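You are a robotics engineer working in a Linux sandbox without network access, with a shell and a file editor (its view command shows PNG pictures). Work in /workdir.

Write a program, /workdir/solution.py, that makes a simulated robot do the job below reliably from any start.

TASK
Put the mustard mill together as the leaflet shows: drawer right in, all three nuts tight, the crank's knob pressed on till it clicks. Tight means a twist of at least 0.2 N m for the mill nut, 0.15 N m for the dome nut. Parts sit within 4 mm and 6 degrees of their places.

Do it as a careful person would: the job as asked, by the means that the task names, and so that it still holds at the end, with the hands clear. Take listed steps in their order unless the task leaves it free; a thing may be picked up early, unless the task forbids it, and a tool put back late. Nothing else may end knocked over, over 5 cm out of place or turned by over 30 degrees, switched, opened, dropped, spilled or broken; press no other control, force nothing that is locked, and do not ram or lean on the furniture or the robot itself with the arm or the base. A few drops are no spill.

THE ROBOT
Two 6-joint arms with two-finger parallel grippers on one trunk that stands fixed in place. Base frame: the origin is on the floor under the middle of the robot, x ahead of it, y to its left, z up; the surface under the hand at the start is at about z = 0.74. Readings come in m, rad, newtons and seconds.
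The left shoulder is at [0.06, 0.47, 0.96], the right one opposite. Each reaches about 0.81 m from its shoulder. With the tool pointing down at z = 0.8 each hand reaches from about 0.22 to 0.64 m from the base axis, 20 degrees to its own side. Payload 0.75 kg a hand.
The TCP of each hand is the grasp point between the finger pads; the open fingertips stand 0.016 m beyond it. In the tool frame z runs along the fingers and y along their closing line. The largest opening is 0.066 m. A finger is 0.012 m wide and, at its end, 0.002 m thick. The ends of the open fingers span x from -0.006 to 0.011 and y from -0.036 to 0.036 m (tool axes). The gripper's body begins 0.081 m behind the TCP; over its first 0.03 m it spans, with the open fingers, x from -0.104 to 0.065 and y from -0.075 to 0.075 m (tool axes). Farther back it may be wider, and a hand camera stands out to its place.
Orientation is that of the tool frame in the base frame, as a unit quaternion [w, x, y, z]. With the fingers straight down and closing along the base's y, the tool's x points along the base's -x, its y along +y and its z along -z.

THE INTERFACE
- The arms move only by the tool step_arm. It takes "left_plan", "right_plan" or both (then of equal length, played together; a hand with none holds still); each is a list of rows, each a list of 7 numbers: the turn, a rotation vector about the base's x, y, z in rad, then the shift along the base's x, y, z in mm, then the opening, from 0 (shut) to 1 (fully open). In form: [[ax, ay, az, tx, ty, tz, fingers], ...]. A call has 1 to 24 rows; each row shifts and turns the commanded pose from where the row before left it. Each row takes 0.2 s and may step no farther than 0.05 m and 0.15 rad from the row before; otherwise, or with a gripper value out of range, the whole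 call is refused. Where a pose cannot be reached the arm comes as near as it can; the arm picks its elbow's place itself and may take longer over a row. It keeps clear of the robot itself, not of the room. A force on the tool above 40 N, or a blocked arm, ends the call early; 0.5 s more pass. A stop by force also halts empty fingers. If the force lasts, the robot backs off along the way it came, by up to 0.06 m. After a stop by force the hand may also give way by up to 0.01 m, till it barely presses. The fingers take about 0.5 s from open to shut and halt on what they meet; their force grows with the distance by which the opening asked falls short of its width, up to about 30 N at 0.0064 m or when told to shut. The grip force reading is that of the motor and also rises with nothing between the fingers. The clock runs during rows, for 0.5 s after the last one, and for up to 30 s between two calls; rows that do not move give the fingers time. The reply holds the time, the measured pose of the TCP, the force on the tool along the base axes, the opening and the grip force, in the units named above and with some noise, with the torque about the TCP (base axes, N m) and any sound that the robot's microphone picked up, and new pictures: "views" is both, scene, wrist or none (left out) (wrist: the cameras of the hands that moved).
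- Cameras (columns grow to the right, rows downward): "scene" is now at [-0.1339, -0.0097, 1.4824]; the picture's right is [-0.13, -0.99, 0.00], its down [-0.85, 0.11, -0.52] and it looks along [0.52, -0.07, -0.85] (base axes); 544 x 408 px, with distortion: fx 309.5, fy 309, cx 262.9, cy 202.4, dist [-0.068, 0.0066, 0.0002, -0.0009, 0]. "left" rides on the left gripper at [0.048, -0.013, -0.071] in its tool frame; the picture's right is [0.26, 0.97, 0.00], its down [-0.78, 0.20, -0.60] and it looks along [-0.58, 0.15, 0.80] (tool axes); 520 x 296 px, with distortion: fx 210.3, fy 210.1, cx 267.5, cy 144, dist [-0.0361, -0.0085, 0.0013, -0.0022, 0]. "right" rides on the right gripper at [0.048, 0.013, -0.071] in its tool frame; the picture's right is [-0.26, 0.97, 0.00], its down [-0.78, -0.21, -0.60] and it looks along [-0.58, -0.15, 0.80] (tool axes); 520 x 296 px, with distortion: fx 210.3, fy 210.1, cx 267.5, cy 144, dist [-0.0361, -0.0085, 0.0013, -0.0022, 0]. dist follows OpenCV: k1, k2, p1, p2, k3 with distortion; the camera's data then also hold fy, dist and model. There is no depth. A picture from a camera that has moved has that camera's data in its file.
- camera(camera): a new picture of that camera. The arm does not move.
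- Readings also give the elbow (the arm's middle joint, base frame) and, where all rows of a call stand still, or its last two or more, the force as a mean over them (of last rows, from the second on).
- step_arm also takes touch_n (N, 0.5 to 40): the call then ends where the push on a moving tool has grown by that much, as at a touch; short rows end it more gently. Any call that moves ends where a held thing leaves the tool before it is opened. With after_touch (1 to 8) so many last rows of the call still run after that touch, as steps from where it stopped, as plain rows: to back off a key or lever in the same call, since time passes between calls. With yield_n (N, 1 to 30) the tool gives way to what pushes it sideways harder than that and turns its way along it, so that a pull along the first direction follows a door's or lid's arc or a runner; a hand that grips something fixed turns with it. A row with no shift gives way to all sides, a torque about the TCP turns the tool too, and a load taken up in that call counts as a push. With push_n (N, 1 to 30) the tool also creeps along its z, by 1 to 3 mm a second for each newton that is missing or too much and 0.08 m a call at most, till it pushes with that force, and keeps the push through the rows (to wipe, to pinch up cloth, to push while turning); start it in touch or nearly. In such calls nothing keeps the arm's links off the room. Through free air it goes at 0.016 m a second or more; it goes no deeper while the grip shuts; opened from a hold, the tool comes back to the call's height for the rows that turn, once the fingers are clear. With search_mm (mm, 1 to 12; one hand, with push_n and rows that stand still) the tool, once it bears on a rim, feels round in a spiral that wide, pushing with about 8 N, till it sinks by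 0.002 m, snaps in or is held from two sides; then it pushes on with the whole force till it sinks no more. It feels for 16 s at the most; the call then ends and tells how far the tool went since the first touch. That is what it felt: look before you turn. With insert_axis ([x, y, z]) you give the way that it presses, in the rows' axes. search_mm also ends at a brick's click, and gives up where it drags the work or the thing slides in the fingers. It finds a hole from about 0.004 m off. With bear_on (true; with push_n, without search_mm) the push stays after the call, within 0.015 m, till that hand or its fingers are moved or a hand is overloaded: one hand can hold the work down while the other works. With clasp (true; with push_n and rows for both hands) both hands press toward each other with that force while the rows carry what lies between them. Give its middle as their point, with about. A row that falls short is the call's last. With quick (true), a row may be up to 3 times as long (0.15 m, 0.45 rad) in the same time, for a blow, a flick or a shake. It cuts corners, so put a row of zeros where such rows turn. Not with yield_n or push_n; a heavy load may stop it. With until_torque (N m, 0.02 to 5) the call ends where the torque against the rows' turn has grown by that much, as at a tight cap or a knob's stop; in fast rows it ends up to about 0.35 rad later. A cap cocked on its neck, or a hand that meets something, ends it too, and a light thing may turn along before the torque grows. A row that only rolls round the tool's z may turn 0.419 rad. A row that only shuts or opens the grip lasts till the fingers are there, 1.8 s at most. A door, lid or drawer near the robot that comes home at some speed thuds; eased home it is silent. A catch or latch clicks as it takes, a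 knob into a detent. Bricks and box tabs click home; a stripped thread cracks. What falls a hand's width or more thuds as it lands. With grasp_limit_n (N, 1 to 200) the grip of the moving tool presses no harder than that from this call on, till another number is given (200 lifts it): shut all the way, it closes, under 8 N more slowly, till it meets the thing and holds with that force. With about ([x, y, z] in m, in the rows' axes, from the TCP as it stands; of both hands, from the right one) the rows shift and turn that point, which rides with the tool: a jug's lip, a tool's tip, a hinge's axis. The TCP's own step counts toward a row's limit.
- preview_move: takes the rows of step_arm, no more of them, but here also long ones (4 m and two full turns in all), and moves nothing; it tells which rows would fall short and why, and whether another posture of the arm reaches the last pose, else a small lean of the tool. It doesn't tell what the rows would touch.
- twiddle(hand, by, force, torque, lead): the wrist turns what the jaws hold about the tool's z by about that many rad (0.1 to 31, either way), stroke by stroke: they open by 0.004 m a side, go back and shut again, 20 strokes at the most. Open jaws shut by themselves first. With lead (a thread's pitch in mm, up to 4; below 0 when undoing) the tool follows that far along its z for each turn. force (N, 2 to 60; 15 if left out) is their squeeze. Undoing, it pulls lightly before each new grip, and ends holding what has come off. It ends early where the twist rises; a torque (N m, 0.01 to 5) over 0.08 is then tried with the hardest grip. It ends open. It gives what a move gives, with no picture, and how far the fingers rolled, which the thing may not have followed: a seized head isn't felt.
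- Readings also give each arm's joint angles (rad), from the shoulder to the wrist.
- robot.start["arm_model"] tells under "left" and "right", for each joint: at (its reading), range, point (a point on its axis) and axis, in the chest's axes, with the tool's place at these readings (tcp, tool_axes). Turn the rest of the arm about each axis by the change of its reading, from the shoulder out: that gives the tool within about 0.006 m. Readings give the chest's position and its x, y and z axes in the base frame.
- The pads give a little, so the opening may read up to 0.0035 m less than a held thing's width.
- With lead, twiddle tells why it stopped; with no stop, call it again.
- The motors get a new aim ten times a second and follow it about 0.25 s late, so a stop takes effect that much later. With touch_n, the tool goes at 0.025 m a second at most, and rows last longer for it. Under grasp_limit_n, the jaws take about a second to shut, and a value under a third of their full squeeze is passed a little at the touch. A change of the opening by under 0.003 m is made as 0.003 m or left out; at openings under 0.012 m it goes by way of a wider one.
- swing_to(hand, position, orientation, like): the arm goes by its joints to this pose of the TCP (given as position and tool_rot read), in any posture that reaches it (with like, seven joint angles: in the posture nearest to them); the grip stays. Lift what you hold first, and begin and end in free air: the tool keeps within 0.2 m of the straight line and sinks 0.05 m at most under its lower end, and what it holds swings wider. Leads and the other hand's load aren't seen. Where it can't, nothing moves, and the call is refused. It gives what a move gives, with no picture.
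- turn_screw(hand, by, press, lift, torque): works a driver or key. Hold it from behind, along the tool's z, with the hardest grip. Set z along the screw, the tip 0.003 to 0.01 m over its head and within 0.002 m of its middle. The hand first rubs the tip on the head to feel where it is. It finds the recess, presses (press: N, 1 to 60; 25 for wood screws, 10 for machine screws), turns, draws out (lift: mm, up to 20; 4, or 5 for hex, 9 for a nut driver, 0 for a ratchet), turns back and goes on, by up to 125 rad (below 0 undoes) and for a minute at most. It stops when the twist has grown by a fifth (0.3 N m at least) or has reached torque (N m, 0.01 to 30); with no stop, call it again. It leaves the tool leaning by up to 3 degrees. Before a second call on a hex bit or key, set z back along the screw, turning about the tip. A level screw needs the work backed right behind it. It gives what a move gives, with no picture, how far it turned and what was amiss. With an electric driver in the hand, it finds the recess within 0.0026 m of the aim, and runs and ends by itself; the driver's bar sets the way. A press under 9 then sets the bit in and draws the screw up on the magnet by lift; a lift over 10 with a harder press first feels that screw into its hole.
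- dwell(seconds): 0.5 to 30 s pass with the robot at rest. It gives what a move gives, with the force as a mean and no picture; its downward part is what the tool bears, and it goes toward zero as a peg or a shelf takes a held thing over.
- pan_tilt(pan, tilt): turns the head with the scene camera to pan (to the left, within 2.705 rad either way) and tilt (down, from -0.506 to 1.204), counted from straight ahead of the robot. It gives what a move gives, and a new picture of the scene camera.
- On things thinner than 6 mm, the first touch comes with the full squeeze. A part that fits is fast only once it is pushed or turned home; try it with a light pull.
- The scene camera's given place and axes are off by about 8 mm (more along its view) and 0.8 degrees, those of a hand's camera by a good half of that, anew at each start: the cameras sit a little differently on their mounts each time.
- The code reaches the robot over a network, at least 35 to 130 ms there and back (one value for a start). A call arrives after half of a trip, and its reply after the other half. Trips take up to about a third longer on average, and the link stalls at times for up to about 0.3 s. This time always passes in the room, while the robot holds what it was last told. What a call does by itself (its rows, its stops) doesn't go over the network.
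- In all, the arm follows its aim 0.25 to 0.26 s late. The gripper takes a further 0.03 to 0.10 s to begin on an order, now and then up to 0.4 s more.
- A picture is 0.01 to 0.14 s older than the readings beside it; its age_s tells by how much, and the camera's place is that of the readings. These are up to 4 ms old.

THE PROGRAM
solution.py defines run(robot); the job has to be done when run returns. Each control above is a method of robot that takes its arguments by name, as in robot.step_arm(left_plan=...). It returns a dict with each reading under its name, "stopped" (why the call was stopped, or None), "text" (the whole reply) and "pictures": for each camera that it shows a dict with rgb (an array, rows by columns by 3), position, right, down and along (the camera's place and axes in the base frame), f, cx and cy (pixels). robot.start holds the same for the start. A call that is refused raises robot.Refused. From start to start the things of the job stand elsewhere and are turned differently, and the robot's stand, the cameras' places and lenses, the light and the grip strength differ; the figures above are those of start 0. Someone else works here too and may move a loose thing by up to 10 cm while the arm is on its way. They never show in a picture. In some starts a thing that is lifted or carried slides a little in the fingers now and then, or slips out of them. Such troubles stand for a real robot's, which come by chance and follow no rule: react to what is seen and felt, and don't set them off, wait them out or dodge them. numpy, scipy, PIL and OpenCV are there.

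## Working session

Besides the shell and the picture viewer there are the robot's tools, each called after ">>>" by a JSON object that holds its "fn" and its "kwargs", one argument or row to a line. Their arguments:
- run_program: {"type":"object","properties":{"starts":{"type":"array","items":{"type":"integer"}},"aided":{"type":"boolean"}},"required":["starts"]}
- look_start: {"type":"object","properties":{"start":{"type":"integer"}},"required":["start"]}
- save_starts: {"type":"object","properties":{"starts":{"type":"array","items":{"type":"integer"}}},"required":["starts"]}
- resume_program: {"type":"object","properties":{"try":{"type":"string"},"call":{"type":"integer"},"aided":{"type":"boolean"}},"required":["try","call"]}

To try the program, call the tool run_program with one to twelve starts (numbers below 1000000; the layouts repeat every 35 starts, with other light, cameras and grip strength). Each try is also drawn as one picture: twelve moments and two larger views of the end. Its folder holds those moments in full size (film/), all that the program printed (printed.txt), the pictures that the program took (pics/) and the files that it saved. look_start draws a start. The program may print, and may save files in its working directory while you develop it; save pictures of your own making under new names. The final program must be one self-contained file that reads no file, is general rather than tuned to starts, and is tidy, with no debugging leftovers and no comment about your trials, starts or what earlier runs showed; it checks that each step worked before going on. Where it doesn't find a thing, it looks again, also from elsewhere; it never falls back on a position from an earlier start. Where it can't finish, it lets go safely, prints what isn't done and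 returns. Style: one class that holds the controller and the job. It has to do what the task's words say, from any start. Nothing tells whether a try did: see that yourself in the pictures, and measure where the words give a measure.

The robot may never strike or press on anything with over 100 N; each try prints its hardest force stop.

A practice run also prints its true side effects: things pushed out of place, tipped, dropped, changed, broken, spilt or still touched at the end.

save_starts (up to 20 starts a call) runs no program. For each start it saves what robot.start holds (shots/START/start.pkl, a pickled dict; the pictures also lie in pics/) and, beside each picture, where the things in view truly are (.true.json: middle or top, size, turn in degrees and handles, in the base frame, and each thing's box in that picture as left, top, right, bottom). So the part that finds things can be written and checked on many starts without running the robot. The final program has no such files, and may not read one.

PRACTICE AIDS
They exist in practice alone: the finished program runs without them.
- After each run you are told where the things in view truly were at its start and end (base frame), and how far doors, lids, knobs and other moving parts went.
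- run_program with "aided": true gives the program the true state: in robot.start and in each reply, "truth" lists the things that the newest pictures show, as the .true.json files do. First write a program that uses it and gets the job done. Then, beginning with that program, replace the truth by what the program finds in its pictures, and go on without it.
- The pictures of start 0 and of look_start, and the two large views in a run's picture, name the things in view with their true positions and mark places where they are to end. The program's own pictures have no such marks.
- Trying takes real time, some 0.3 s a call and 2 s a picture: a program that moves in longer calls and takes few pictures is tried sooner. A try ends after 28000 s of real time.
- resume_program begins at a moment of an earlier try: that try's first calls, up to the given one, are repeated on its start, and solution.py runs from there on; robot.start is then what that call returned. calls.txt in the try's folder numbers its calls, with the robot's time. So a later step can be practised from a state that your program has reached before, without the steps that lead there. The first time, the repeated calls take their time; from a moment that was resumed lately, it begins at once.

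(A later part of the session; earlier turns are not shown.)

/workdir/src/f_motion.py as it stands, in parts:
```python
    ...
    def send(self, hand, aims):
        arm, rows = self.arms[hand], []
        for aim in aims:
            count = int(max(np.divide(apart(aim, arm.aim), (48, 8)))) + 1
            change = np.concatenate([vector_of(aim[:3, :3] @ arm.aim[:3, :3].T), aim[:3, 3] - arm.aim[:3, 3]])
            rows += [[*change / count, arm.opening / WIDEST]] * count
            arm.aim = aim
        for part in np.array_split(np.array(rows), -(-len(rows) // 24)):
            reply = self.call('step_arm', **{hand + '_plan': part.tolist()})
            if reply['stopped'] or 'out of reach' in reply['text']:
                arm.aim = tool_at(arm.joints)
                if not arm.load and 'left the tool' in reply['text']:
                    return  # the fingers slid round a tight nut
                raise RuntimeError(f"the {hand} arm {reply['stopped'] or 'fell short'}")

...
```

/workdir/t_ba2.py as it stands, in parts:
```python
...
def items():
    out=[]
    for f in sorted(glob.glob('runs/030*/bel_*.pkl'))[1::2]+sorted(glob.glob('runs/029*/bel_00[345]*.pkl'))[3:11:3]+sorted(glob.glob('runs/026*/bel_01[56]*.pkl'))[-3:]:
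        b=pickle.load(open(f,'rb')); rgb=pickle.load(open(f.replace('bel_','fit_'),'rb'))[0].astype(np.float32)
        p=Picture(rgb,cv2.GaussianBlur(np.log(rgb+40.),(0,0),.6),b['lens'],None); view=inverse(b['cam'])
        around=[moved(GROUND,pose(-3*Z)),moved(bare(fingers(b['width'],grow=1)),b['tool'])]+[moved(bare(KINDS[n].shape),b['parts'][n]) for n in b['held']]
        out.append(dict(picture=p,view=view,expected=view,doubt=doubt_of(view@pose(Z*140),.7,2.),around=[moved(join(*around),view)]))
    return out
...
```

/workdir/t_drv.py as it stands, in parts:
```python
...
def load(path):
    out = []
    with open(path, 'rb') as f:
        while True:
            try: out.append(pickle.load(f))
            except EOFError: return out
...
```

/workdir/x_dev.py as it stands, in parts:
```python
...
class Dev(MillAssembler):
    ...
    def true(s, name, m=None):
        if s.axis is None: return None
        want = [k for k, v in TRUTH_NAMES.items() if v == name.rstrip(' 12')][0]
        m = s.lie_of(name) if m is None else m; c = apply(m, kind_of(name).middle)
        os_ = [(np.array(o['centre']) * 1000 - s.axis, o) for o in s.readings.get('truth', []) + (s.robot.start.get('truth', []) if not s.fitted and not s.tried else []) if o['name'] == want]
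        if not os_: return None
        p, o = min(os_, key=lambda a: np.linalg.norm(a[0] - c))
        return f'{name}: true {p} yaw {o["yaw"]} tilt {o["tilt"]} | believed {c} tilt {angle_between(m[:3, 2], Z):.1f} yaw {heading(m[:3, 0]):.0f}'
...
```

```bash
cd /workdir && ls runs/052_start133/pics | grep png | tr '\n' ' '; cat runs/052_start133/pics/$(ls runs/052_start133/pics | grep json | tail -1) | head -40; sed -n '120,200p' runs/052_start133/calls.txt | tr '\n' ';' | sed 's/step_arm/s/g; s/camera/c/g'
```

```text
000_left.png 000_right.png 000_scene.png 006_scene.png 010_left.png 013_left.png 018_right.png 020_right.png 023_left.png 025_right.png 028_left.png 030_right.png 033_right.png 035_left.png 038_right.png 040_left.png 043_left.png 045_left.png 048_left.png 050_right.png 053_right.png 055_left.png 058_left.png 060_left.png 064_left.png 067_left.png 069_left.png 072_left.png 076_right.png 078_right.png 081_right.png 083_right.png 088_left.png 092_left.png 096_right.png 098_right.png 101_right.png 103_right.png 105_right.png 108_right.png 110_right.png 113_right.png 119_right.png 124_left.png 125_right.png 126_right.png 128_left.png 136_left.png 137_right.png 142_left.png 153_left.png 155_left.png 159_left.png 161_left.png 165_left.png 168_left.png 173_left.png 175_left.png 176_left.png 179_left.png 185_left.png 187_left.png 196_left.png 210_left.png 212_left.png 215_left.png 217_left.png 220_left.png 223_left.png 229_left.png 231_left.png 236_left.png 242_right.png 245_right.png 250_right.png 255_left.png 256_right.png 257_right.png 259_left.png 265_right.png 267_left.png 296_right.png 318_right.png 331_right.png {"position": [0.2982, 0.0621, 0.8845], "right": [-0.37, 0.9289, 0.0132], "down": [0.6328, 0.2416, 0.7357], "along": [0.6802, 0.2805, -0.6772], "f":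 210.3, "cx": 267.5, "cy": 144.0, "fy": 210.1, "dist": [-0.0361, -0.0085, 0.0013, -0.0022, 0], "model": "radial", "age_s": 0.04}120 300.4 s s;121 303.4 s s;122 304.2 s swing_to;123 305.0 s swing_to;124 305.8 s swing_to;125 311.3 s s;126 311.3 s c;127 316.2 s s;128 316.2 s c;129 320.7 s s;130 324.9 s s;131 325.0 s c;132 327.6 s s;133 327.6 s c;134 338.1 s s;135 342.3 s s;136 342.4 s c;137 344.2 s s;138 345.1 s s;139 345.2 s c;140 346.6 s s;141 347.3 s s;142 348.3 s s;143 349.9 s s;144 350.0 s c;145 354.6 s s;146 355.0 s c;147 355.4 s c;148 357.4 s s;149 357.4 s c;150 359.2 s s;151 360.4 s s;152 362.2 s s;153 366.2 s s;154 367.6 s s;155 367.6 s c;156 369.2 s s;157 369.2 s c;158 370.9 s s;159 372.0 s s;160 372.8 s swing_to;161 373.6 s swing_to;162 375.2 s s;163 376.0 s swing_to;164 380.2 s s;165 380.3 s c;166 382.1 s s;167 382.9 s s;168 383.6 s s;169 384.4 s s;170 385.6 s s;171 386.6 s s;172 387.8 s s;173 390.2 s s;174 391.0 s swing_to;175 395.2 s s;176 396.0 s swing_to;177 402.2 s s;178 402.3 s c;179 405.8 s s;180 405.9 s c;181 410.3 s s;182 414.5 s s;183 414.5 s c;184 418.2 s s;185 418.2 s c;186 429.2 s s;187 429.2 s c;188 431.0 s s;189 431.8 s s;190 431.8 s c;191 433.1 s s;192 434.1 s s;193 434.9 s s;194 435.9 s s;195 437.5 s s;196 437.5 s c;197 440.5 s s;198 440.6 s c;199 441.9 s s;200 442.6 s s;
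```

```bash
cd /workdir && cat src/d_parts.py src/c0_hand.py; cat f1.py | head -120
```

```text
# ---------------------------------------------------------------- the mill and its parts

# The mill's frame lies on the board under the mill's axis, with x away from the drawer's side and z up.
# A part's frame lies in the middle of its foot; the drawer's on its panel's back, with x into the mill.
BOARD, SEARCHED, TABLE_TOP = (-225, 85, -380, 380), (-260, 261, -420, 421), -8.0
SOLE, FRONT, RECESS, TOP, STUD_Y, STUD_TOP = 10.7, -50.3, 59.3, 66.7, 54.3, 146.5
CONE_Z, BRIDGE_Z, NUT_Z, CRANK_Z, DOME_Z = 51.2, 125.1, 135.0, 153.2, 163.2
SHAFT_TOP, CRANK_ARM, PIN_TOP, KNOB_TOP, LEAD_IN, PITCH = 174.2, 78.5, 26.3, 34.0, 4.0, 1.25


def mill_body():
    label = moved(outline(rectangle(52.5, 64.1, -35.3, 35.3), 0), pose((FRONT - 0.3, 0, 0), turn(Y, -90)))
    parts = [box(-117.6, 61.8, -77.3, 77.3, 2.6, SOLE, IRON, spacing=4), box(-117.6, 61.8, -77.3, 77.3, 0, 3, IRON, 0),
             label, box(FRONT, 52.5, -69.8, 69.8, 50.1, TOP, WALNUT, spacing=3, bores=[(0, 0, 28.8)]),
             box(-35, 35, -35, 35, 50.1, RECESS, WALNUT, 0), circle(28.8, TOP), circle(28.8, RECESS, weight=0.5)]
    for side in (1, -1):
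        wall = np.array([(-50, 67.5), (-50, 31.9), (-45, 29.7), (50.1, 29.7), (50.1, 67.5)]) * (1, side)
        stud = [(4, TOP, 0.5), (4, STUD_TOP - 1.1, 0), (2.9, STUD_TOP, 0.7), (0, STUD_TOP, 0)]
        parts += [prism(wall, SOLE, 50.1, WALNUT, 0.5, spacing=3), lathe(stud, STEEL, at=(0, side * STUD_Y))]
    return join(*parts)


def board():
    """The work board on the table, with the rests and pegs that the parts come on."""
    rests = [box(x0, x1, y - 4, y + 4, 0, 7, WHITE, 0.01, spacing=4)
             for x0, x1, y in ((-70, -30, 260), (-70, -30, 320), (-160, -122, 262), (-160, -122, 311))]
    pegs = [lathe([(r, 0, 0), (r, h, 0), (0, h, 0)], WHITE, at, 0.01)
            for r, h, at in ((21, 8, (-60, -150)), (4, 16, (30, -235)), (4, 16, (30, -295)))]
    return join(*rests, *pegs)


def drawer():
    w, length, h = 27.5, 85, 32
    spans = ((0, length, -w, 3.5 - w, 0, h), (0, length, w - 3.5, w, 0, h), (0, 4.4, -w, w, 0, h),
             (length - 3.5, length, -w, w, 0, h), (0, length, -w, w, 0, 4))
    walls = [box(*span, BEECH, 0) for span in spans]
    rims = [outline(rectangle(0, length, -w, w), z) for z in (0, h)]
    rims.append(outline(rectangle(4.4, length - 3.5, 3.5 - w, w - 3.5), h))
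    knob = lathe([(4.5, 0, 0.5), (4.5, 9, 0), (8.1, 10, 1), (8.1, 20.5, 0), (6.1, 22.5, 1), (0, 22.5, 0)], BRASS)
    return join(*walls, *rims, *(line((length, y, 0), (length, y, h)) for y in (-w, w)),
                box(-8.3, 0, -35, 35, 0, 35.6, BEECH), moved(knob, pose((-8.3, 0, 19), turn(Y, -90))))


def cone():
    burr = [(0, 0, 0), (3, 0, 0), (3, 6, 0), (17.5, 6, 1), (18, 6.7, 0), (9.7, 31, 1), (0, 31, 0)]
    shaft = [(7, 31, 1), (7, 102, 1), (5.5, 102, 0), (5.5, 110, 0), (4.1, 112, 0.5), (2.6, 112, 0), (2.6, 122, 0),
             (1.6, 123, 1), (0, 123, 0)]
    return join(lathe(burr, GREY), lathe(shaft, STEEL))


def bridge():
    holes = [(0, 0, 8.4), (0, STUD_Y, 5), (0, -STUD_Y, 5)]
    return join(box(-12.8, 12.8, -68.2, 68.2, 0, 9.9, IRON, bores=holes),
                *(circle(r, z, (x, y)) for x, y, r in holes for z in (0, 9.9)))


def crank():
    end = (CRANK_ARM, 0)
    hole = outline([6.1 * level(a)[:2] for a in range(30, 360, 60)], 10, spacing=1.5)
    return join(lathe([(5.3, 0, 0), (13.1, 0, 1), (13.1, 10, 1), (5.3, 10, 0), (5.3, 0, 0)], RED), hole,
                lathe([(0, 0, 0), (10.8, 0, 1), (10.8, 10, 1), (0, 10, 0)], RED, end),
                lathe([(3.9, 10, 0.5), (3.9, PIN_TOP - 1, 0), (2.9, PIN_TOP, 1), (0, PIN_TOP, 0)], STEEL, end),
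                box(11, CRANK_ARM - 7, -6.7, 6.7, 0, 10, RED, 0),
                *(line((13, y, z), (CRANK_ARM - 9, y, z)) for y in (-6.7, 6.7) for z in (0, 10)))


RING = lathe([(19.5, 0, 1), (26.4, 0, 1), (27.2, 1, 0), (27.2, 23.2, 1), (25.8, 25.5, 0.5), (23, 25.5, 1),
              (19.5, 4, 1), (19.5, 0, 0)], GREY)
HOPPER = lathe([(27.8, 0, 0), (30.5, 0, 1), (30.5, 23.5, 0), (41.5, 49, 0), (40.9, 50.3, 0), (39.3, 50.3, 0.5),
                (23, 19, 0.3), (23, 18, 0), (27.8, 18, 0), (27.8, 0, 0)], BRASS)
PILLAR = lathe([(4.4, 0, 1), (8.8, 0, 1), (8.8, 57.6, 1), (4.4, 57.6, 1), (4.4, 0, 0)], BLACK)
MILL_NUT = lathe([(4, 0, 0.5), (9, 0, 0.5), (9, 3.8, 0), (12.6, 3.8, 0), (13.2, 4.5, 0), (13.2, 13.3, 0), (12.6, 14, 1),
                  (4, 14, 1), (4, 0, 0)], BRASS)
DOME_NUT = lathe([(4, 0, 0), (13, 0, 1), (13, 12.8, 0), (11.6, 16, 0), (9.1, 17.9, 0), (0, 19, 0)], STEEL)
KNOB = lathe([(0, 16, 0), (4, 16, 0), (5, 0, 1), (11.4, 0, 1), (12.6, 1.9, 0), (12.6, 29.3, 0), (11.4, 31.8, 0),
              (8.5, 33.7, 0), (0, 34, 0)], WALNUT)

# tool: the tool's pose in the part's frame; width: the part's between the pads; cost: how poor a hold it is;
# firm: whether the part can be pushed home in it
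Hold = namedtuple('Hold', 'tool width cost firm')
# twins: the motions that take the part into itself; rests: how it may lie on a flat top, turned any way
Kind = namedtuple('Kind', 'kg shape skin middle holds twins rests')
SPINS = [pose(rotation=turn(Z, a)) for a in range(0, 360, 15)]
SAME = [np.eye(4)]


def holds(point, width, leans, azimuths=(0,), rolls=(0,), tilt=np.eye(3), cost=0.0, firm=True):
    return [Hold(pose(point, tilt @ aimed(azimuth, lean, roll)) @ pose(-PAD), width,
                 cost + roll / 600 + abs(lean - 25) / 200, firm)
            for lean in leans for azimuth in azimuths for roll in rolls]


def kind(kg, shape, twins, part_holds, tilts=(0,)):
    points = skin(shape)
    middle = (points.min(0) + points.max(0)) / 2
    rests = [pose(rotation=turn(Y, tilt)) @ pose(-middle) for tilt in tilts]
    rests = [pose(-apply(rest, points)[:, 2].min() * Z) @ rest for rest in rests]
    return Kind(kg, shape, points, middle, part_holds, twins, rests)


UPRIGHT_LEANS, LYING_LEANS = (0, 15, 25, 35, 45), (50, 60, 70, 80, 90)
HUB = (0, 0, 11.3)
KINDS = {
    'drawer': kind(0.06, drawer(), SAME,
                   holds((-24.5, 0, 19), 16.2, (0, 20, 30, 40)) + holds((25, 0, 24), 55, (0,), (0, 180), cost=3)),
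    'ring': kind(0.18, RING, SPINS, holds((0, 0, 20), 54.4, (0, 25, 35, 40, 45, 50))),
    'cone': kind(0.2, cone(), SPINS,
                 holds((0, 0, 70), 14, UPRIGHT_LEANS) + holds((0, 0, 88), 14, UPRIGHT_LEANS, cost=0.5)
                 + holds((0, 0, 62), 14, LYING_LEANS, rolls=(0, 180), cost=3), tilts=(0, 96.6)),
    'hopper': kind(0.12, HOPPER, SPINS, holds((-36.4, 0, 41), 3, (0, 15, 30), (90, -90), tilt=turn(Y, -25.5))),
    'pillar': kind(0.04, PILLAR, SPINS + [spin @ pose(Z * 57.6, turn(X, 180)) for spin in SPINS],
                   holds((0, 0, 50), 18, UPRIGHT_LEANS) + holds((-3.5, 0, 48), 18, LYING_LEANS, rolls=(0, 180), cost=1),
                   tilts=(0, 90, 45)),
    'bridge': kind(0.2, bridge(), [np.eye(4), pose(rotation=turn(Z, 180))],
                   holds((0, 0, 11), 26, (0, 20, 30, 40, 45, 50), (90,))
                   + holds((0, -14, 11), 26, (40, 50), (90,), cost=3)),
    'mill nut': kind(0.04, MILL_NUT, SPINS, holds((0, 0, 12.5), 26, UPRIGHT_LEANS)),
    'crank': kind(0.1, crank(), SAME,
                  holds(HUB, 26.2, (0, 25, 38), (-18, 0, 18, 165, 180, 195))
                  + holds(HUB, 26.2, (45, 52), (-18, 162, 198), cost=1) + holds(HUB, 26.2, (45,), (153, 207), cost=1)
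                  + holds((CRANK_ARM, 0, 22), 7.8, (0, 30), (90, -90), cost=10, firm=False)
                  + sum((holds((x, 0, 11.3), 13.4, (0, 25, 45), (0, 180), firm=False) for x in (26, 40, 54)), [])),
    'dome nut': kind(0.06, DOME_NUT, SPINS, holds((0, 0, 12.5), 26, UPRIGHT_LEANS)),
    'knob': kind(0.02, KNOB, SPINS,
                 holds((0, 0, 21), 25.4, UPRIGHT_LEANS) + holds((0, 0, 19), 25.4, LYING_LEANS, rolls=(0, 180)),
                 tilts=(0, 90)),
}

# A part goes to one of its seats against the way. From the distance clear on it is free of the mill; at the gates
# it can catch, and is then turned by up to the twist either way. The seats are on the thing named last.
Step = namedtuple('Step', 'seats way clear gates twist on', defaults=(Z, 0, (), 0, 'mill'))


def over_studs(z):
    return [pose((0, side * STUD_Y, z)) for side in (1, -1)]


STEPS = {
    'drawer': Step([pose((FRONT, 0, SOLE + 1.5))], unit((-85, 0, 3.5)), 85, (85,)),
    'ring': Step([pose(RECESS * Z)], Z, TOP - RECESS, (TOP - RECESS,)),
    'cone': Step([pose(CONE_Z * Z)], Z, 34, (6,)),
    'hopper': Step([pose(TOP * Z)], Z, SHAFT_TOP - TOP, (17.5,)),
    'pillar': Step(over_studs(TOP + 0.4), Z, STUD_TOP - TOP, (STUD_TOP - TOP,)),
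    'bridge': Step([pose(BRIDGE_Z * Z)], Z, SHAFT_TOP - BRIDGE_Z, (CRANK_Z - BRIDGE_Z, STUD_TOP - BRIDGE_Z), 1),
    'mill nut': Step(over_studs(STUD_TOP - LEAD_IN), Z, LEAD_IN, (LEAD_IN,)),
    'crank': Step([pose(CRANK_Z * Z, turn(Z, a)) for a in range(110, 151, 10)], Z, SHAFT_TOP - CRANK_Z, (19, 7.5), 32),
    'dome nut': Step([pose((SHAFT_TOP - LEAD_IN) * Z)], Z, LEAD_IN, (LEAD_IN,)),
    'knob': Step([pose((CRANK_ARM, 0, 10))], Z, PIN_TOP - 10, (PIN_TOP - 10,), on='crank'),
}
# The parts, the most striking first, and for each nut the height and the twist in N m at which it is tight.
PARTS = ('drawer', 'hopper', 'crank', 'bridge', 'ring', 'knob', 'mill nut 1', 'mill nut 2', 'cone', 'pillar 1',
         'pillar 2', 'dome nut')
THREADS = {'mill nut': (NUT_Z, 0.2), 'dome nut': (DOME_Z + 1, 0.22)}
# The crank's azimuth in the leaflet, and while the left hand keeps it from turning with its nut.
CRANK_SHOWN, CRANK_HELD = 270, 116
# The robot's trunk and shoulders, in the base frame.
TRUNK = join(box(-400, 184, -700, 700, 0, 836, IRON, 0), line((184, -700, 836), (184, 700, 836), spacing=10),
             *(box(x - 64, x + 64, y - 64, y + 64, 836, 1060, IRON, spacing=16) for x, y, _ in SHOULDERS.values()))
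CONE_STAND = pose((-60, -150, 2))
MILL, FIXTURES, UNDER_SOLE = mill_body(), board(), box(-112, 56, -72, 72, -50, SOLE - 5, IRON, 0)
BOARD_TOP = np.array([(*corner, 0.0) for corner in rectangle(*BOARD)])
# The leaflet's corners, on its stand.
SHEET = np.array([(-87, -210, TABLE_TOP), (-87, 210, TABLE_TOP), (47, 210, 257), (47, -210, 257)])
LEAFLET = join(block([*SHEET - 5 * X, *SHEET[:2] + 190 * X], STEEL),
               *(line(SHEET[i - 1], SHEET[i], spacing=8) for i in range(4)))
GROUND = join(box(*BOARD, -20, 0, WHITE, 0), box(-280, 400, -700, 700, -400, TABLE_TOP, TABLE, 0))
MILL_SKIN, FIXTURES_SKIN = skin(MILL), skin(FIXTURES)


# ---------------------------------------------------------------- the gripper, in the tool's frame

PAD, WIDEST = np.array([4.5, 0.0, 8.0]), 66.0
FINGER_BEND = ((9.5, 14.2, 0.1, 1.5), (-0.3, 14.2, 0.1, 1.5), (20.1, -38.7, 5.3, 24.9), (-30.4, -68.7, 8.5, 24.9),
               (20.0, -80.0, 9.5, 24.9))
KNUCKLE = ((19, -39, 5.3, 25.5), (27.2, -46, 5.3, 25.5), (29.5, -52, 5.3, 25.5), (28, -57, 5.3, 25.5),
           (20, -64, 5.3, 25.5))


def finger_corners(outline_, width, side, grow=0.0):
    """The outline's points are (x, z, inner y, outer y), with y counted from the pad."""
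    return np.array([(x + grow * np.sign(x - PAD[0]), side * (width / 2 + y), z + grow * (z > 0))
                     for x, z, inner, outer in outline_ for y in (inner - grow, outer + grow)])


def fingers(width, colour=FINGER, grow=0.0):
    """Both fingers at this opening, with the edges that the hand's camera sees."""
    parts = []
    for side in (1, -1):
        wedge = finger_corners(FINGER_BEND, width, side, grow)
        parts += [block(wedge, colour), block(finger_corners(KNUCKLE, width, side), FINGER),
                  line(wedge[0], wedge[2], spacing=1.1), line(wedge[1], wedge[5]), line(wedge[2], wedge[6], spacing=3)]
    return join(*parts)


def solid(corners):
    """A convex obstacle, with its corners as points."""
    corners = np.asarray(corners, float)
    return join(block(corners, FINGER), edges(corners, 0 * corners, 0))


def cuboid(*spans):
    return solid(list(itertools.product(*spans)))


@functools.cache
def gripper(width):
    """All of the hand that could touch something, with a margin round its body."""
    tips = [finger_corners(FINGER_BEND, width, side) for side in (1, -1)]
    return join(*(solid(tip + np.outer(tip[:, 2] > 0, 1.5 * Z)) for tip in tips),
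                *(solid(finger_corners(KNUCKLE, width, side)) for side in (1, -1)),
                cuboid((-30, 30), (-80, 80), (-115, -77)), cuboid((25, 68), (-38, 38), (-110, -58)),
                cuboid((-109, -25), (-32, 32), (-125, -77)), cuboid((-42, 42), (-42, 42), (-235, -110)))


@functools.cache
def hand_skin(width):
    """Points all over the hand."""
    body = gripper(width)
    grid = lattice(*(np.arange(a, b, 7.0) for a, b in zip(body.points.min(0), body.points.max(0))))
    depth = np.min([(planes[:, :3] @ grid.T + planes[:, 3:]).max(0) for planes, _, _ in body.blocks], 0)
    return np.concatenate([body.points, grid[np.abs(depth) < 3.5]])
def run(robot):
    s = Dev(robot)
    try: s.assemble()
    except Exception: traceback.print_exc(file=sys.stdout, limit=-3)
    print('calls', s.calls, 'cpu', round(time.process_time()))
```

```bash
cd /workdir && python3 - <<'E'
import json,cv2,numpy as np
d='runs/052_start133/pics/'
names=['173_left','175_left','179_left','185_left','187_left','196_left','210_left','229_left','231_left','236_left','242_right','245_right','250_right','255_left','256_right','257_right','259_left','265_right','267_left','296_right']
ims=[]
for n in names:
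    j=json.load(open(d+n+'.json')); print(n,j['position'],j['along'])
    im=cv2.imread(d+n+'.png'); im=cv2.resize(im,(390,222)); cv2.putText(im,n,(4,14),0,0.5,(0,255,255),1); ims.append(im)
cv2.imwrite('pics/m.png',np.vstack([np.hstack(ims[i:i+4]) for i in range(0,20,4)]))
E
```

```text
173_left [0.2601, 0.2032, 0.8429] [0.917, 0.1026, -0.3855]
175_left [0.3028, -0.0407, 0.8369] [0.905, 0.1566, -0.3956]
179_left [0.3208, -0.0354, 0.842] [0.8518, 0.1471, -0.5028]
185_left [0.3391, -0.0264, 0.8594] [0.7071, 0.0992, -0.7001]
187_left [0.3545, -0.0211, 0.8701] [0.5895, 0.0508, -0.8062]
196_left [0.2974, 0.2159, 0.8724] [0.5937, 0.0051, -0.8047]
210_left [0.4674, 0.0757, 1.0099] [-0.1564, 0.578, -0.801]
229_left [0.2973, 0.2043, 0.8772] [0.6087, 0.1291, -0.7828]
231_left [0.3159, 0.0421, 0.8598] [0.4349, 0.4364, -0.7877]
236_left [0.3137, 0.0397, 0.897] [0.4412, 0.4379, -0.7834]
242_right [0.2528, 0.0282, 0.857] [0.8413, 0.3525, -0.41]
245_right [0.2679, 0.0383, 0.8339] [0.8401, 0.357, -0.4083]
250_right [0.2788, 0.0477, 0.8462] [0.8407, 0.3583, -0.406]
255_left [0.4601, 0.2129, 0.8445] [-0.0812, -0.995, 0.0578]
256_right [0.3056, -0.0031, 0.8391] [0.8839, -0.129, -0.4495]
257_right [0.3057, -0.003, 0.8391] [0.8839, -0.1289, -0.4495]
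259_left [0.4605, 0.2124, 0.8445] [-0.0816, -0.995, 0.0589]
265_right [0.3443, -0.0162, 0.8624] [0.6269, -0.0433, -0.7779]
267_left [0.4608, 0.2113, 0.8439] [-0.0829, -0.9947, 0.06]
296_right [0.3002, 0.0566, 0.8728] [0.6119, 0.3088, -0.7282]
```

View /workdir/pics/m.png

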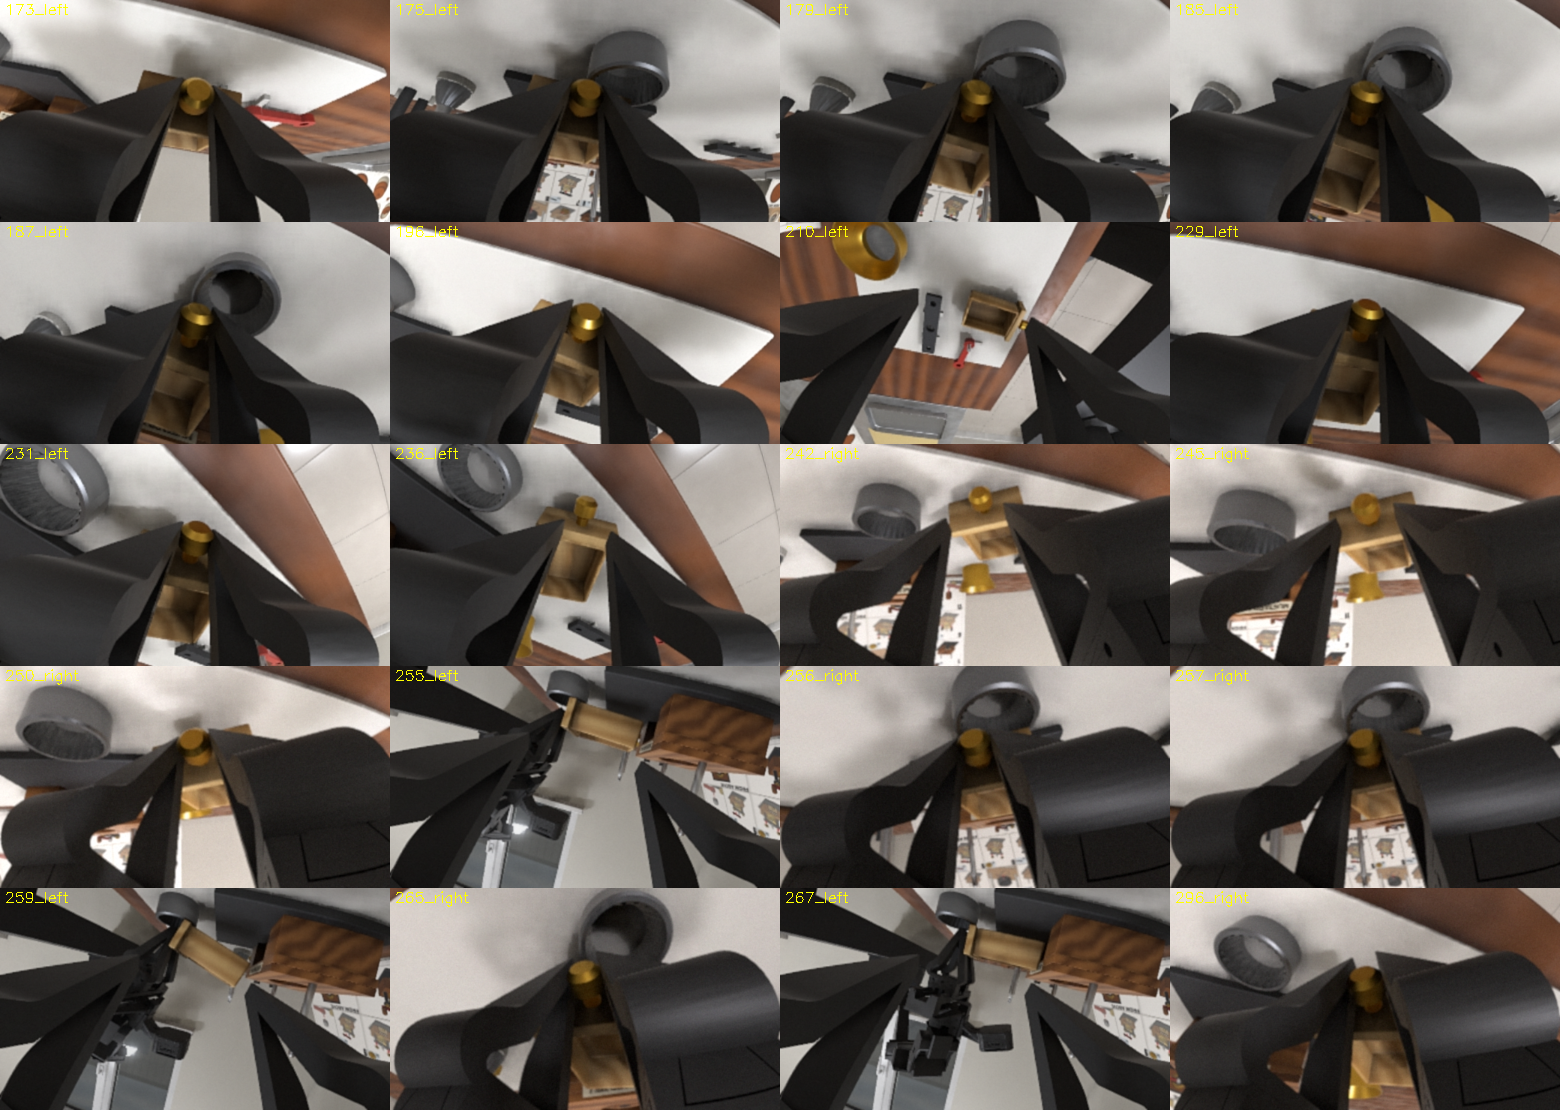

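```bash
cd /workdir && cat > solution.py <<'E'
def show(tag, r):
    print(tag, r.get('stopped'), [r[k] for k in ('right_position', 'right_force', 'right_ft_torque', 'right_joint angles', 'right_elbow', 'right_gripper_width')])

def run(robot):
    show('start', robot.start)
    print(robot.start.get('text', '')[:600])
    show('dwell', robot.dwell(seconds=1))
    for i in range(3):
        show('up', robot.step_arm(right_plan=[[0, 0, 0, 0, 0, 3, 0]] * 3))
    for i in range(5):
        show('in', robot.step_arm(right_plan=[[0, 0, 0, -2, -4, 0, 0]] * 3))
E
python3 - <<'E'
import json,glob
for f in glob.glob('/workdir/shots/28/**/*scene*.true.json',recursive=True)+glob.glob('/workdir/shots/133/**/*scene*.true.json',recursive=True):
    j=json.load(open(f)); print(f)
    for t in (j if isinstance(j,list) else j.get('things',j)):
        print({k:v for k,v in t.items() if k in('name','middle','top','turn')})
E
```

```text
/workdir/shots/28/pics/000_scene.true.json
{'name': 'mill drawer'}
{'name': 'grinding ring'}
{'name': 'grinding cone'}
{'name': 'brass hopper'}
{'name': 'black pillar'}
{'name': 'black pillar'}
{'name': 'mill bridge'}
{'name': 'red crank'}
{'name': 'mill nut'}
{'name': 'mill nut'}
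{'name': 'dome nut'}
{'name': 'crank knob'}
{'name': 'mill work board'}
{'name': 'mill body'}
```

>>> {"fn": "resume_program", "kwargs": {
  "try": "052_start133",
  "call": 283
}}

```text
start 133: the program ran to its end; ended at 575 s after 9 calls; force stops 10, the hardest at 40 N; side effects: mill drawer is still touched; picture: runs/053_start133/film.png
truly, at the start (base frame, m): mill drawer middle [0.414, 0.133, 0.766], turned -90.0 degrees; grinding ring middle [0.393, 0.003, 0.761], turned 72.0 degrees; grinding cone middle [0.387, -0.076, 0.809], turned 68.0 degrees; brass hopper middle [0.59, 0.144, 0.773], turned 163.0 degrees; black pillar middle [0.576, -0.283, 0.777], turned 1.0 degrees; black pillar middle [0.627, -0.296, 0.777], turned -166.0 degrees; mill bridge middle [0.51, 0.273, 0.76], turned -90.0 degrees; red crank middle [0.434, 0.332, 0.764], turned -96.0 degrees; mill nut middle [0.535, -0.188, 0.755], turned -154.0 degrees; mill nut middle [0.537, -0.321, 0.755], turned 5.0 degrees; dome nut middle [0.381, -0.232, 0.757], turned 80.0 degrees; crank knob middle [0.472, -0.359, 0.761], turned -54.0 degrees; mill work board middle [0.49, -0.017, 0.752], turned -90.0 degrees; mill body middle [0.532, -0.017, 0.821], turned -90.0 degrees
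truly, at the end (base frame, m): mill drawer middle [0.365, 0.05, 0.838], turned -55.0 degrees; grinding ring middle [0.394, 0.003, 0.761], turned 71.0 degrees; grinding cone middle [0.501, -0.166, 0.811], turned 64.0 degrees; brass hopper middle [0.59, 0.144, 0.773], turned 163.0 degrees; black pillar middle [0.576, -0.283, 0.777], turned 1.0 degrees; black pillar middle [0.627, -0.296, 0.777], turned -166.0 degrees; mill bridge middle [0.51, 0.273, 0.76], turned -90.0 degrees; red crank middle [0.434, 0.332, 0.764], turned -96.0 degrees; mill nut middle [0.538, -0.321, 0.755], turned 5.0 degrees; dome nut middle [0.381, -0.232, 0.757], turned 80.0 degrees; crank knob middle [0.472, -0.359, 0.761], turned -54.0 degrees; mill work board middle [0.49, -0.017, 0.752], turned -90.0 degrees; mill body middle [0.533, -0.017, 0.821], turned -90.0 degrees
start None [[0.3514, 0.0858, 0.8159], [3.1, 7.1, 1.2], [-0.18, 0.05, -0.03], [1.119, 1.18, 0.0, 0.414, -0.096, 1.412, 0.487], [0.1911, -0.2, 1.0199], 0.0134]
clock: 563.7
left_position: [0.291, 0.4703, 1.0817]
left_tool_rot: [0.091, -0.001, 0.996, 0.001]
left_force: [1.7, 1.4, 4.4]
left_ft_torque: [0.0, -0.05, 0.0]
left_gripper_width: 0.0659
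left_gripper_force: 0.2
left_joint angles: [0.002, -0.539, 0.0, 2.009, -0.003, 1.492, 0.002]
left_elbow: [-0.043, 0.47, 1.2479]
right_position: [0.3514, 0.0858, 0.8159]
right_tool_rot: [0.082, -0.313, 0.946, 0.016]
right_force: [3.1, 7.1, 1.2]
right_ft_torque: [-0.18, 0.05, -0.03]
right_gripper_width: 0.0134
right_gripper_force: 25.0
right_joint angles: [1.119, 1.18, 0.0, 0.414, -0.096, 1.412, 0.487]
right_elbo
dwell None [[0.3513, 0.0857, 0.8157], [2.5, 6.4, 1.1], [-0.21, 0.03, 0.01], [1.119, 1.178, 0.0, 0.415, -0.096, 1.412, 0.487], [0.1911, -0.2, 1.0199], 0.0134]
up None [[0.349, 0.0823, 0.8148], [-4.4, -9.3, -3.2], [0.07, -0.07, 0.0], [1.119, 1.178, 0.0, 0.417, -0.096, 1.429, 0.487], [0.1911, -0.2, 1.0199], 0.0134]
up None [[0.3482, 0.0884, 0.8408], [-9.9, -18.1, 3.6], [0.1, -0.05, -0.09], [1.124, 1.18, 0.0, 0.33, -0.096, 1.487, 0.485], [0.19, -0.1991, 1.0191], 0.0134]
up None [[0.3483, 0.0879, 0.8478], [-4.6, -8.2, 1.8], [0.12, -0.05, -0.09], [1.124, 1.18, 0.0, 0.307, -0.096, 1.51, 0.482], [0.19, -0.1991, 1.0191], 0.0134]
in None [[0.3461, 0.0726, 0.833], [12.1, 24.1, -3.8], [-0.11, 0.13, 0.1], [1.115, 1.054, 0.0, 0.602, -0.094, 1.365, 0.487], [0.188, -0.2088, 1.0561], 0.0134]
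in None [[0.3386, 0.0599, 0.8305], [10.9, 21.4, -2.7], [-0.13, 0.18, 0.08], [1.117, 0.963, 0.0, 0.787, -0.096, 1.276, 0.497], [0.1831, -0.2179, 1.0821], 0.0134]
in None [[0.3321, 0.0477, 0.8315], [10.6, 19.3, -4.3], [-0.1, 0.17, 0.07], [1.119, 0.89, 0.0, 0.93, -0.099, 1.206, 0.506], [0.178, -0.2269, 1.103], 0.0134]
in None [[0.3259, 0.0354, 0.8331], [10.2, 18.9, -3.8], [-0.13, 0.15, 0.1], [1.119, 0.827, 0.0, 1.045, -0.101, 1.154, 0.511], [0.1739, -0.235, 1.1189], 0.0134]
in None [[0.3199, 0.0236, 0.8344], [8.6, 15.9, -4.1], [-0.13, 0.17, 0.04], [1.119, 0.77, 0.0, 1.148, -0.105, 1.107, 0.518], [0.17, -0.2441, 1.1339], 0.0134]
```

```bash
cd /workdir && cp final_b.py solution.py && for s in 128 134 135 137; do echo == $s; cut -c1-120 runs/052_start$s/printed.txt; grep -n swing_to runs/052_start$s/calls.txt | awk -F: '{print $2}' | awk '{printf "%s@%s ", $1,$2}'; echo; done; cat src/h_screw.py
```

```text
== 128
Trouble: the left arm stopped in row 5 (left hand): the held thing left the tool; the commanded pose is now the measured
Trouble: the mill nut 2 is not where it was.
Trouble: the left arm fell short.
The mustard mill is put together.
1@0.8 3@6.0 294@554.1 295@554.9 298@559.1 301@567.0 402@736.2 403@737.0 404@737.8 406@744.0 904@1543.2 907@1550.4 909@1552.8 919@1569.3 922@1576.5 1476@2337.4 1477@2338.2 1478@2338.9 1480@2345.1 
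== 134
Trouble: the right arm has no clear way.
Trouble: the mill nut 2 is not where it was.
The mustard mill is put together.
1@0.8 3@6.0 122@282.3 123@283.1 124@283.9 127@291.6 613@1077.9 614@1078.7 617@1082.8 619@1088.3 1350@2146.4 1351@2147.2 1352@2148.0 1354@2153.8 
== 135
Trouble: the right arm stopped in row 1 (right hand): the force on the tool passed its limit at 40 N (the readings are f
The mustard mill is put together.
1@0.8 3@6.1 294@572.2 295@573.0 298@577.3 301@584.4 1294@2159.9 1295@2160.7 1296@2161.5 1298@2167.8 
== 137
Trouble: the left arm stopped in row 4 (left hand): the force on the tool passed its limit at 40 N (the readings are fro
Trouble: the left arm stopped in row 5 (left hand): the held thing left the tool; the commanded pose is now the measured
The mustard mill is put together.
1@0.8 3@5.4 113@286.0 116@295.5 118@297.7 127@309.6 129@315.4 827@1494.8 828@1495.6 831@1499.8 833@1504.8 1238@2140.7 1239@2141.6 1240@2142.4 1243@2151.6 
    # ------------------------------------------------------------ screwing and pressing

    def easy_run(self, hand, tools, opening, obstacles):
        """Through how many of the tool poses the hand can go at ease, free to draw back; less a little for strain."""
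        joints, count = self.joints_to(hand, tools[0]), 0
        for tool in tools:
            joints = self.joints_to(hand, tool, PARKED if joints is None else joints)
            if strain(joints) > 3 or strain(self.joints_to(hand, backed(tool, STANDOFF), joints)) > 8 or (
                    min(self.clearance(hand, joints, gripper(opening), obstacles)) < 2):
                break
            count += 1 - strain(joints) / 3 / len(tools)
        return count

    def longest_arc(self, hand, tool_of, opening, obstacles):
        """The longest clockwise run of azimuths, up to 150 degrees, through which the hand can go at ease."""
        best, start = np.zeros(0), 180
        while start > -180:
            azimuths = start - 5 * np.arange(31)
            count = int(np.ceil(self.easy_run(hand, [tool_of(azimuth) for azimuth in azimuths], opening, obstacles)))
            best, start = max(best, azimuths[:count], key=len), start - 5 * (count + 1)
        return best

    def twist_after(self, hand, name, tools):
        """Goes through the tool poses; gives the torque then read against a clockwise turn of the nut, in N m."""
        self.follow(hand, tools, free=False)
        lever = (self.where(hand)[:3, 3] - self.where(name)[:3, 3]) / 1000
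        return (self.readings[hand + '_ft_torque'] + np.cross(lever, self.readings[hand + '_force']))[2]

    def tighten(self, name, hands):
        """Runs a nut down its thread stroke by stroke, till three grips in a row have met the twist that is tight.

        A first stroke with open fingers tells how much of the twist read is the arm's own friction. As that varies
        along the arc, each of the three grips has to meet the twist farther along it.
        """
        (seat_z, tight), opening, marks = THREADS[sort_of(name)], 36, [name] + ['crank'] * ('crank' in self.fitted)

        def tool(azimuth, lean, lower=0.0):
            x, y, z = self.where(name)[:3, 3]
            return pose((x, y, max(z + 10.5, seat_z + 12.5) - lower), aimed(azimuth, lean)) @ pose(-PAD)

        first = self.where(name)[2, 3]
        arcs = [(self.longest_arc(hand, lambda azimuth: tool(azimuth, lean, max(first - seat_z - 3, -1)), opening,
                                  self.obstacles([name], OTHER[hand] if len(hands) == 1 else None)), hand, lean)
                for hand in hands for lean in (0, 15, 25, 30, 35, 40, 45, 50)]
        arc, hand, lean = max(arcs, key=lambda option: len(option[0]))
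        if len(arc) < 7:
            raise RuntimeError(f'no hand can turn the {name}')
        if len(hands) > 1:
            self.travel(OTHER[hand])
        self.arms[hand].opening, self.unsure = opening, name
        self.travel(hand, backed(tool(arc[0], lean), 30))
        if name not in self.look(hand, *marks):
            raise RuntimeError(f'the {name} is not on its thread')
        self.steer(hand, tool(arc[0], lean), (1.5, 1.5, 2.5))
        friction = np.median([self.twist_after(hand, name, [tool(azimuth, lean) for azimuth in leg])
                              for leg in np.array_split(arc[1:], 5)])
        turned, reached, firm = 0, arc[-1], 0
        self.note('friction', hand, lean, arc[0], arc[-1], friction)
        while firm < 3:
            if turned > 3600 or turned > 1080 and self.where(name)[2, 3] > max(first - PITCH, seat_z + 3):
                raise RuntimeError(f'the {name} does not get tight')
            way_back = np.linspace(reached, arc[0], int((arc[0] - reached) / 7) + 2)
            self.follow(hand, [tool(azimuth, lean) for azimuth in way_back[1:]])
            for _ in range(3):
                self.look(hand, *marks)
                self.steer(hand, tool(arc[0], lean), (1.2, 1.2, 2.3))
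                if self.grip(hand, 26):
                    break
                self.set_opening(hand, opening)
            else:
                raise RuntimeError(f'the grip missed the {name}')
            top, lower = self.where(name)[2, 3], 1.5 if turned < 400 else 0.5
            twists = []
            legs = np.array_split(arc[1:], len(arc) // 2 if firm or top < seat_z + 1 else 1)
            for count, leg in enumerate(legs):
                twist = self.twist_after(hand, name, [tool(azimuth, lean, lower) for azimuth in leg])
                met = twist - friction > tight and count >= min(2 * firm, len(legs) // 2) or self.readings['stopped']
                reached = leg[-1]
                twists.append(twist - friction)
                if met:
                    break
            self.note('STROKE', turned, f'gap {top - seat_z:.2f}', (np.array(twists) * 100).round().astype(int), self.readings['stopped'] or '', truth=marks)
            if self.readings['stopped']:
                reached = min(arc, key=lambda azimuth: apart(tool(azimuth, lean), self.where(hand))[1])
            turned, firm = turned + arc[0] - reached, firm + 1 if met and top < seat_z + 2.5 else 0
            self.set_opening(hand, opening)
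            self.poses[name][2, 3] = max(top - PITCH * (arc[0] - reached) / 360, seat_z)
            self.loosen(name, doubt_of(np.eye(4), 0, (0.03, 0.03, 0.25)))
            self.look(hand, *marks)
        self.draw_back(hand, opening)
        self.unsure = None

    def crank_heading(self):
        return heading(self.where('crank')[:3, 0]) % 360

    def lead_crank(self, goal, hands):
        """Turns the crank toward an azimuth as far as a hand can, the open fingers astride its end; gives that hand."""
        def tool(azimuth, lean, skew):
            end = CRANK_ARM * level(azimuth) + (CRANK_Z + (4 if 'dome nut' in self.done else -1)) * Z
            return backed(pose(end, aimed(azimuth + 180 + skew, lean)) @ pose(-PAD), -5)

        def way():
            return np.linspace(self.crank_heading(), goal, int(abs(goal - self.crank_heading()) / 4) + 2)

        obstacles = self.obstacles(but=['crank', 'knob'])
        runs = {(hand, lean, skew): self.easy_run(hand, [backed(tool(way()[0], lean, skew), STANDOFF)] + [
            tool(azimuth, lean, skew) for azimuth in way()], 40, obstacles) - abs(skew) / 200 - abs(lean - 58) / 100
            for hand in hands for lean in (45, 58, 70) for skew in (-30, -15, 0, 15, 30)}
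        hand, *slant = best = max(runs, key=runs.get)
        self.note('LEAD', best, runs[best], len(way()))
        if runs[best] < 1:
            raise RuntimeError('no hand can turn the crank')
        end = way()[min(round(runs[best] - 0.6), len(way())) - 1]
        self.travel(OTHER[hand])
        self.arms[hand].opening = 40
        self.travel(hand, backed(tool(self.crank_heading(), *slant), STANDOFF))
        for back in (25, 0):
            self.check_crank(hand)
            self.steer(hand, backed(tool(self.crank_heading(), *slant), back), 1.0)
        self.set_opening(hand, 28 if 'knob' in self.fitted else 25)
        goal = end + np.sign(end - self.crank_heading())
        self.follow(hand, [tool(azimuth, *slant) for azimuth in way()], free=False)
        reached = min(way(), key=lambda azimuth: apart(tool(azimuth, *slant), self.where(hand))[0])
        self.poses['crank'] = pose(rotation=turn(Z, reached - self.crank_heading())) @ self.poses['crank']
        self.look(hand, 'crank')
        return hand

    def crank_looks_red(self):
        """Whether the last picture is red where the crank is thought to be; the leaflet's lines can feign its edges."""
        picture = self.view.picture
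        along = apply(inverse(self.view.camera) @ self.lie_of('crank'), lattice(range(-8, 87, 2), [0], [5]))
        return np.percentile(sample(picture.tone, project(picture.lens, along)) @ HUE_AXES[2], 25) < -0.1

    def check_crank(self, hand):
        """Looks whether the crank stands as thought; if not, takes the swing that fits best for the next try."""
        if 'crank' in self.look(hand, 'crank'):
            return
        swung, matches = [pose(rotation=turn(Z, swing)) @ self.poses['crank'] for swing in range(0, 360, 10)], []
        for self.poses['crank'] in swung:
            found = self.measure(hand, self.view.picture, 'crank')[0]
            matches.append(found.match * min(found.count / 60, 1))
        self.poses['crank'] = swung[np.argmax(matches) * (max(matches) > 0.5)]
        raise RuntimeError('the crank is not where it was')

    def point_crank(self):
        """Turns the crank to where the leaflet shows it."""
        for _ in range(6):
            if abs(self.crank_heading() - CRANK_SHOWN) < 3:
                return
            hand = self.lead_crank(CRANK_SHOWN, HANDS)
            self.draw_back(hand, 40)
            self.check_crank(hand)
        raise RuntimeError('the crank does not stay as the leaflet shows it')

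    def press_knob(self):
        """Presses on the knob with the shut fingertips, harder and harder till it clicks."""
        def tool(azimuth, lean, above):
            top = self.where('knob')[:3, 3] + (KNOB_TOP + above) * Z
            return pose(top, aimed(azimuth, lean)) @ pose((-PAD[0] - 5 * (lean > 0), 0, -15))

        def option(hand, azimuth, lean):
            stations = [(tool(azimuth, lean, above), 0) for above in (-8, 25)]
            return self.burden(hand, stations, obstacles) + lean / 10, hand, azimuth, lean

        obstacles, ways = self.obstacles(but=['knob']), itertools.product(HANDS, range(0, 360, 15), UPRIGHT_LEANS)
        cost, hand, *slant = min(itertools.starmap(option, ways))
        self.note('PRESS', cost, hand, slant)
        if cost == np.inf:
            raise RuntimeError('no hand can press the knob')
        self.travel(OTHER[hand])
        self.arms[hand].opening, self.unsure = WIDEST, 'knob'
        self.travel(hand, tool(*slant, 25))
        if 'knob' not in self.look(hand, 'crank', 'knob'):
            raise RuntimeError('the knob is not on its pin')
        self.set_opening(hand, 0)
        self.steer(hand, tool(*slant, 5), 0.7)
        self.slide(hand, tool(*slant, -1), 3, free=False)
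        for force in range(4, 53, 4):
            self.follow(hand, [tool(*slant, -1)] * 2, free=False, force=-force * Z)
            self.note('force', force, np.array(self.readings[hand + '_force']))
            if self.clicked() or self.readings[hand + '_force'][2] > 33:
                break
        self.slide(hand, tool(*slant, 25), free=False)
        self.set_opening(hand, WIDEST)
        self.loosen('knob', doubt_of(np.eye(4), 1, (0.5, 0.5, 2)))
        if 'knob' not in self.look(hand, 'crank', 'knob') or not self.clicked():
            raise RuntimeError('the knob does not click')
        self.unsure = None

    def clicked(self):
        return any(word in sound for sound in self.sounds for word in ('snap', 'click'))
```

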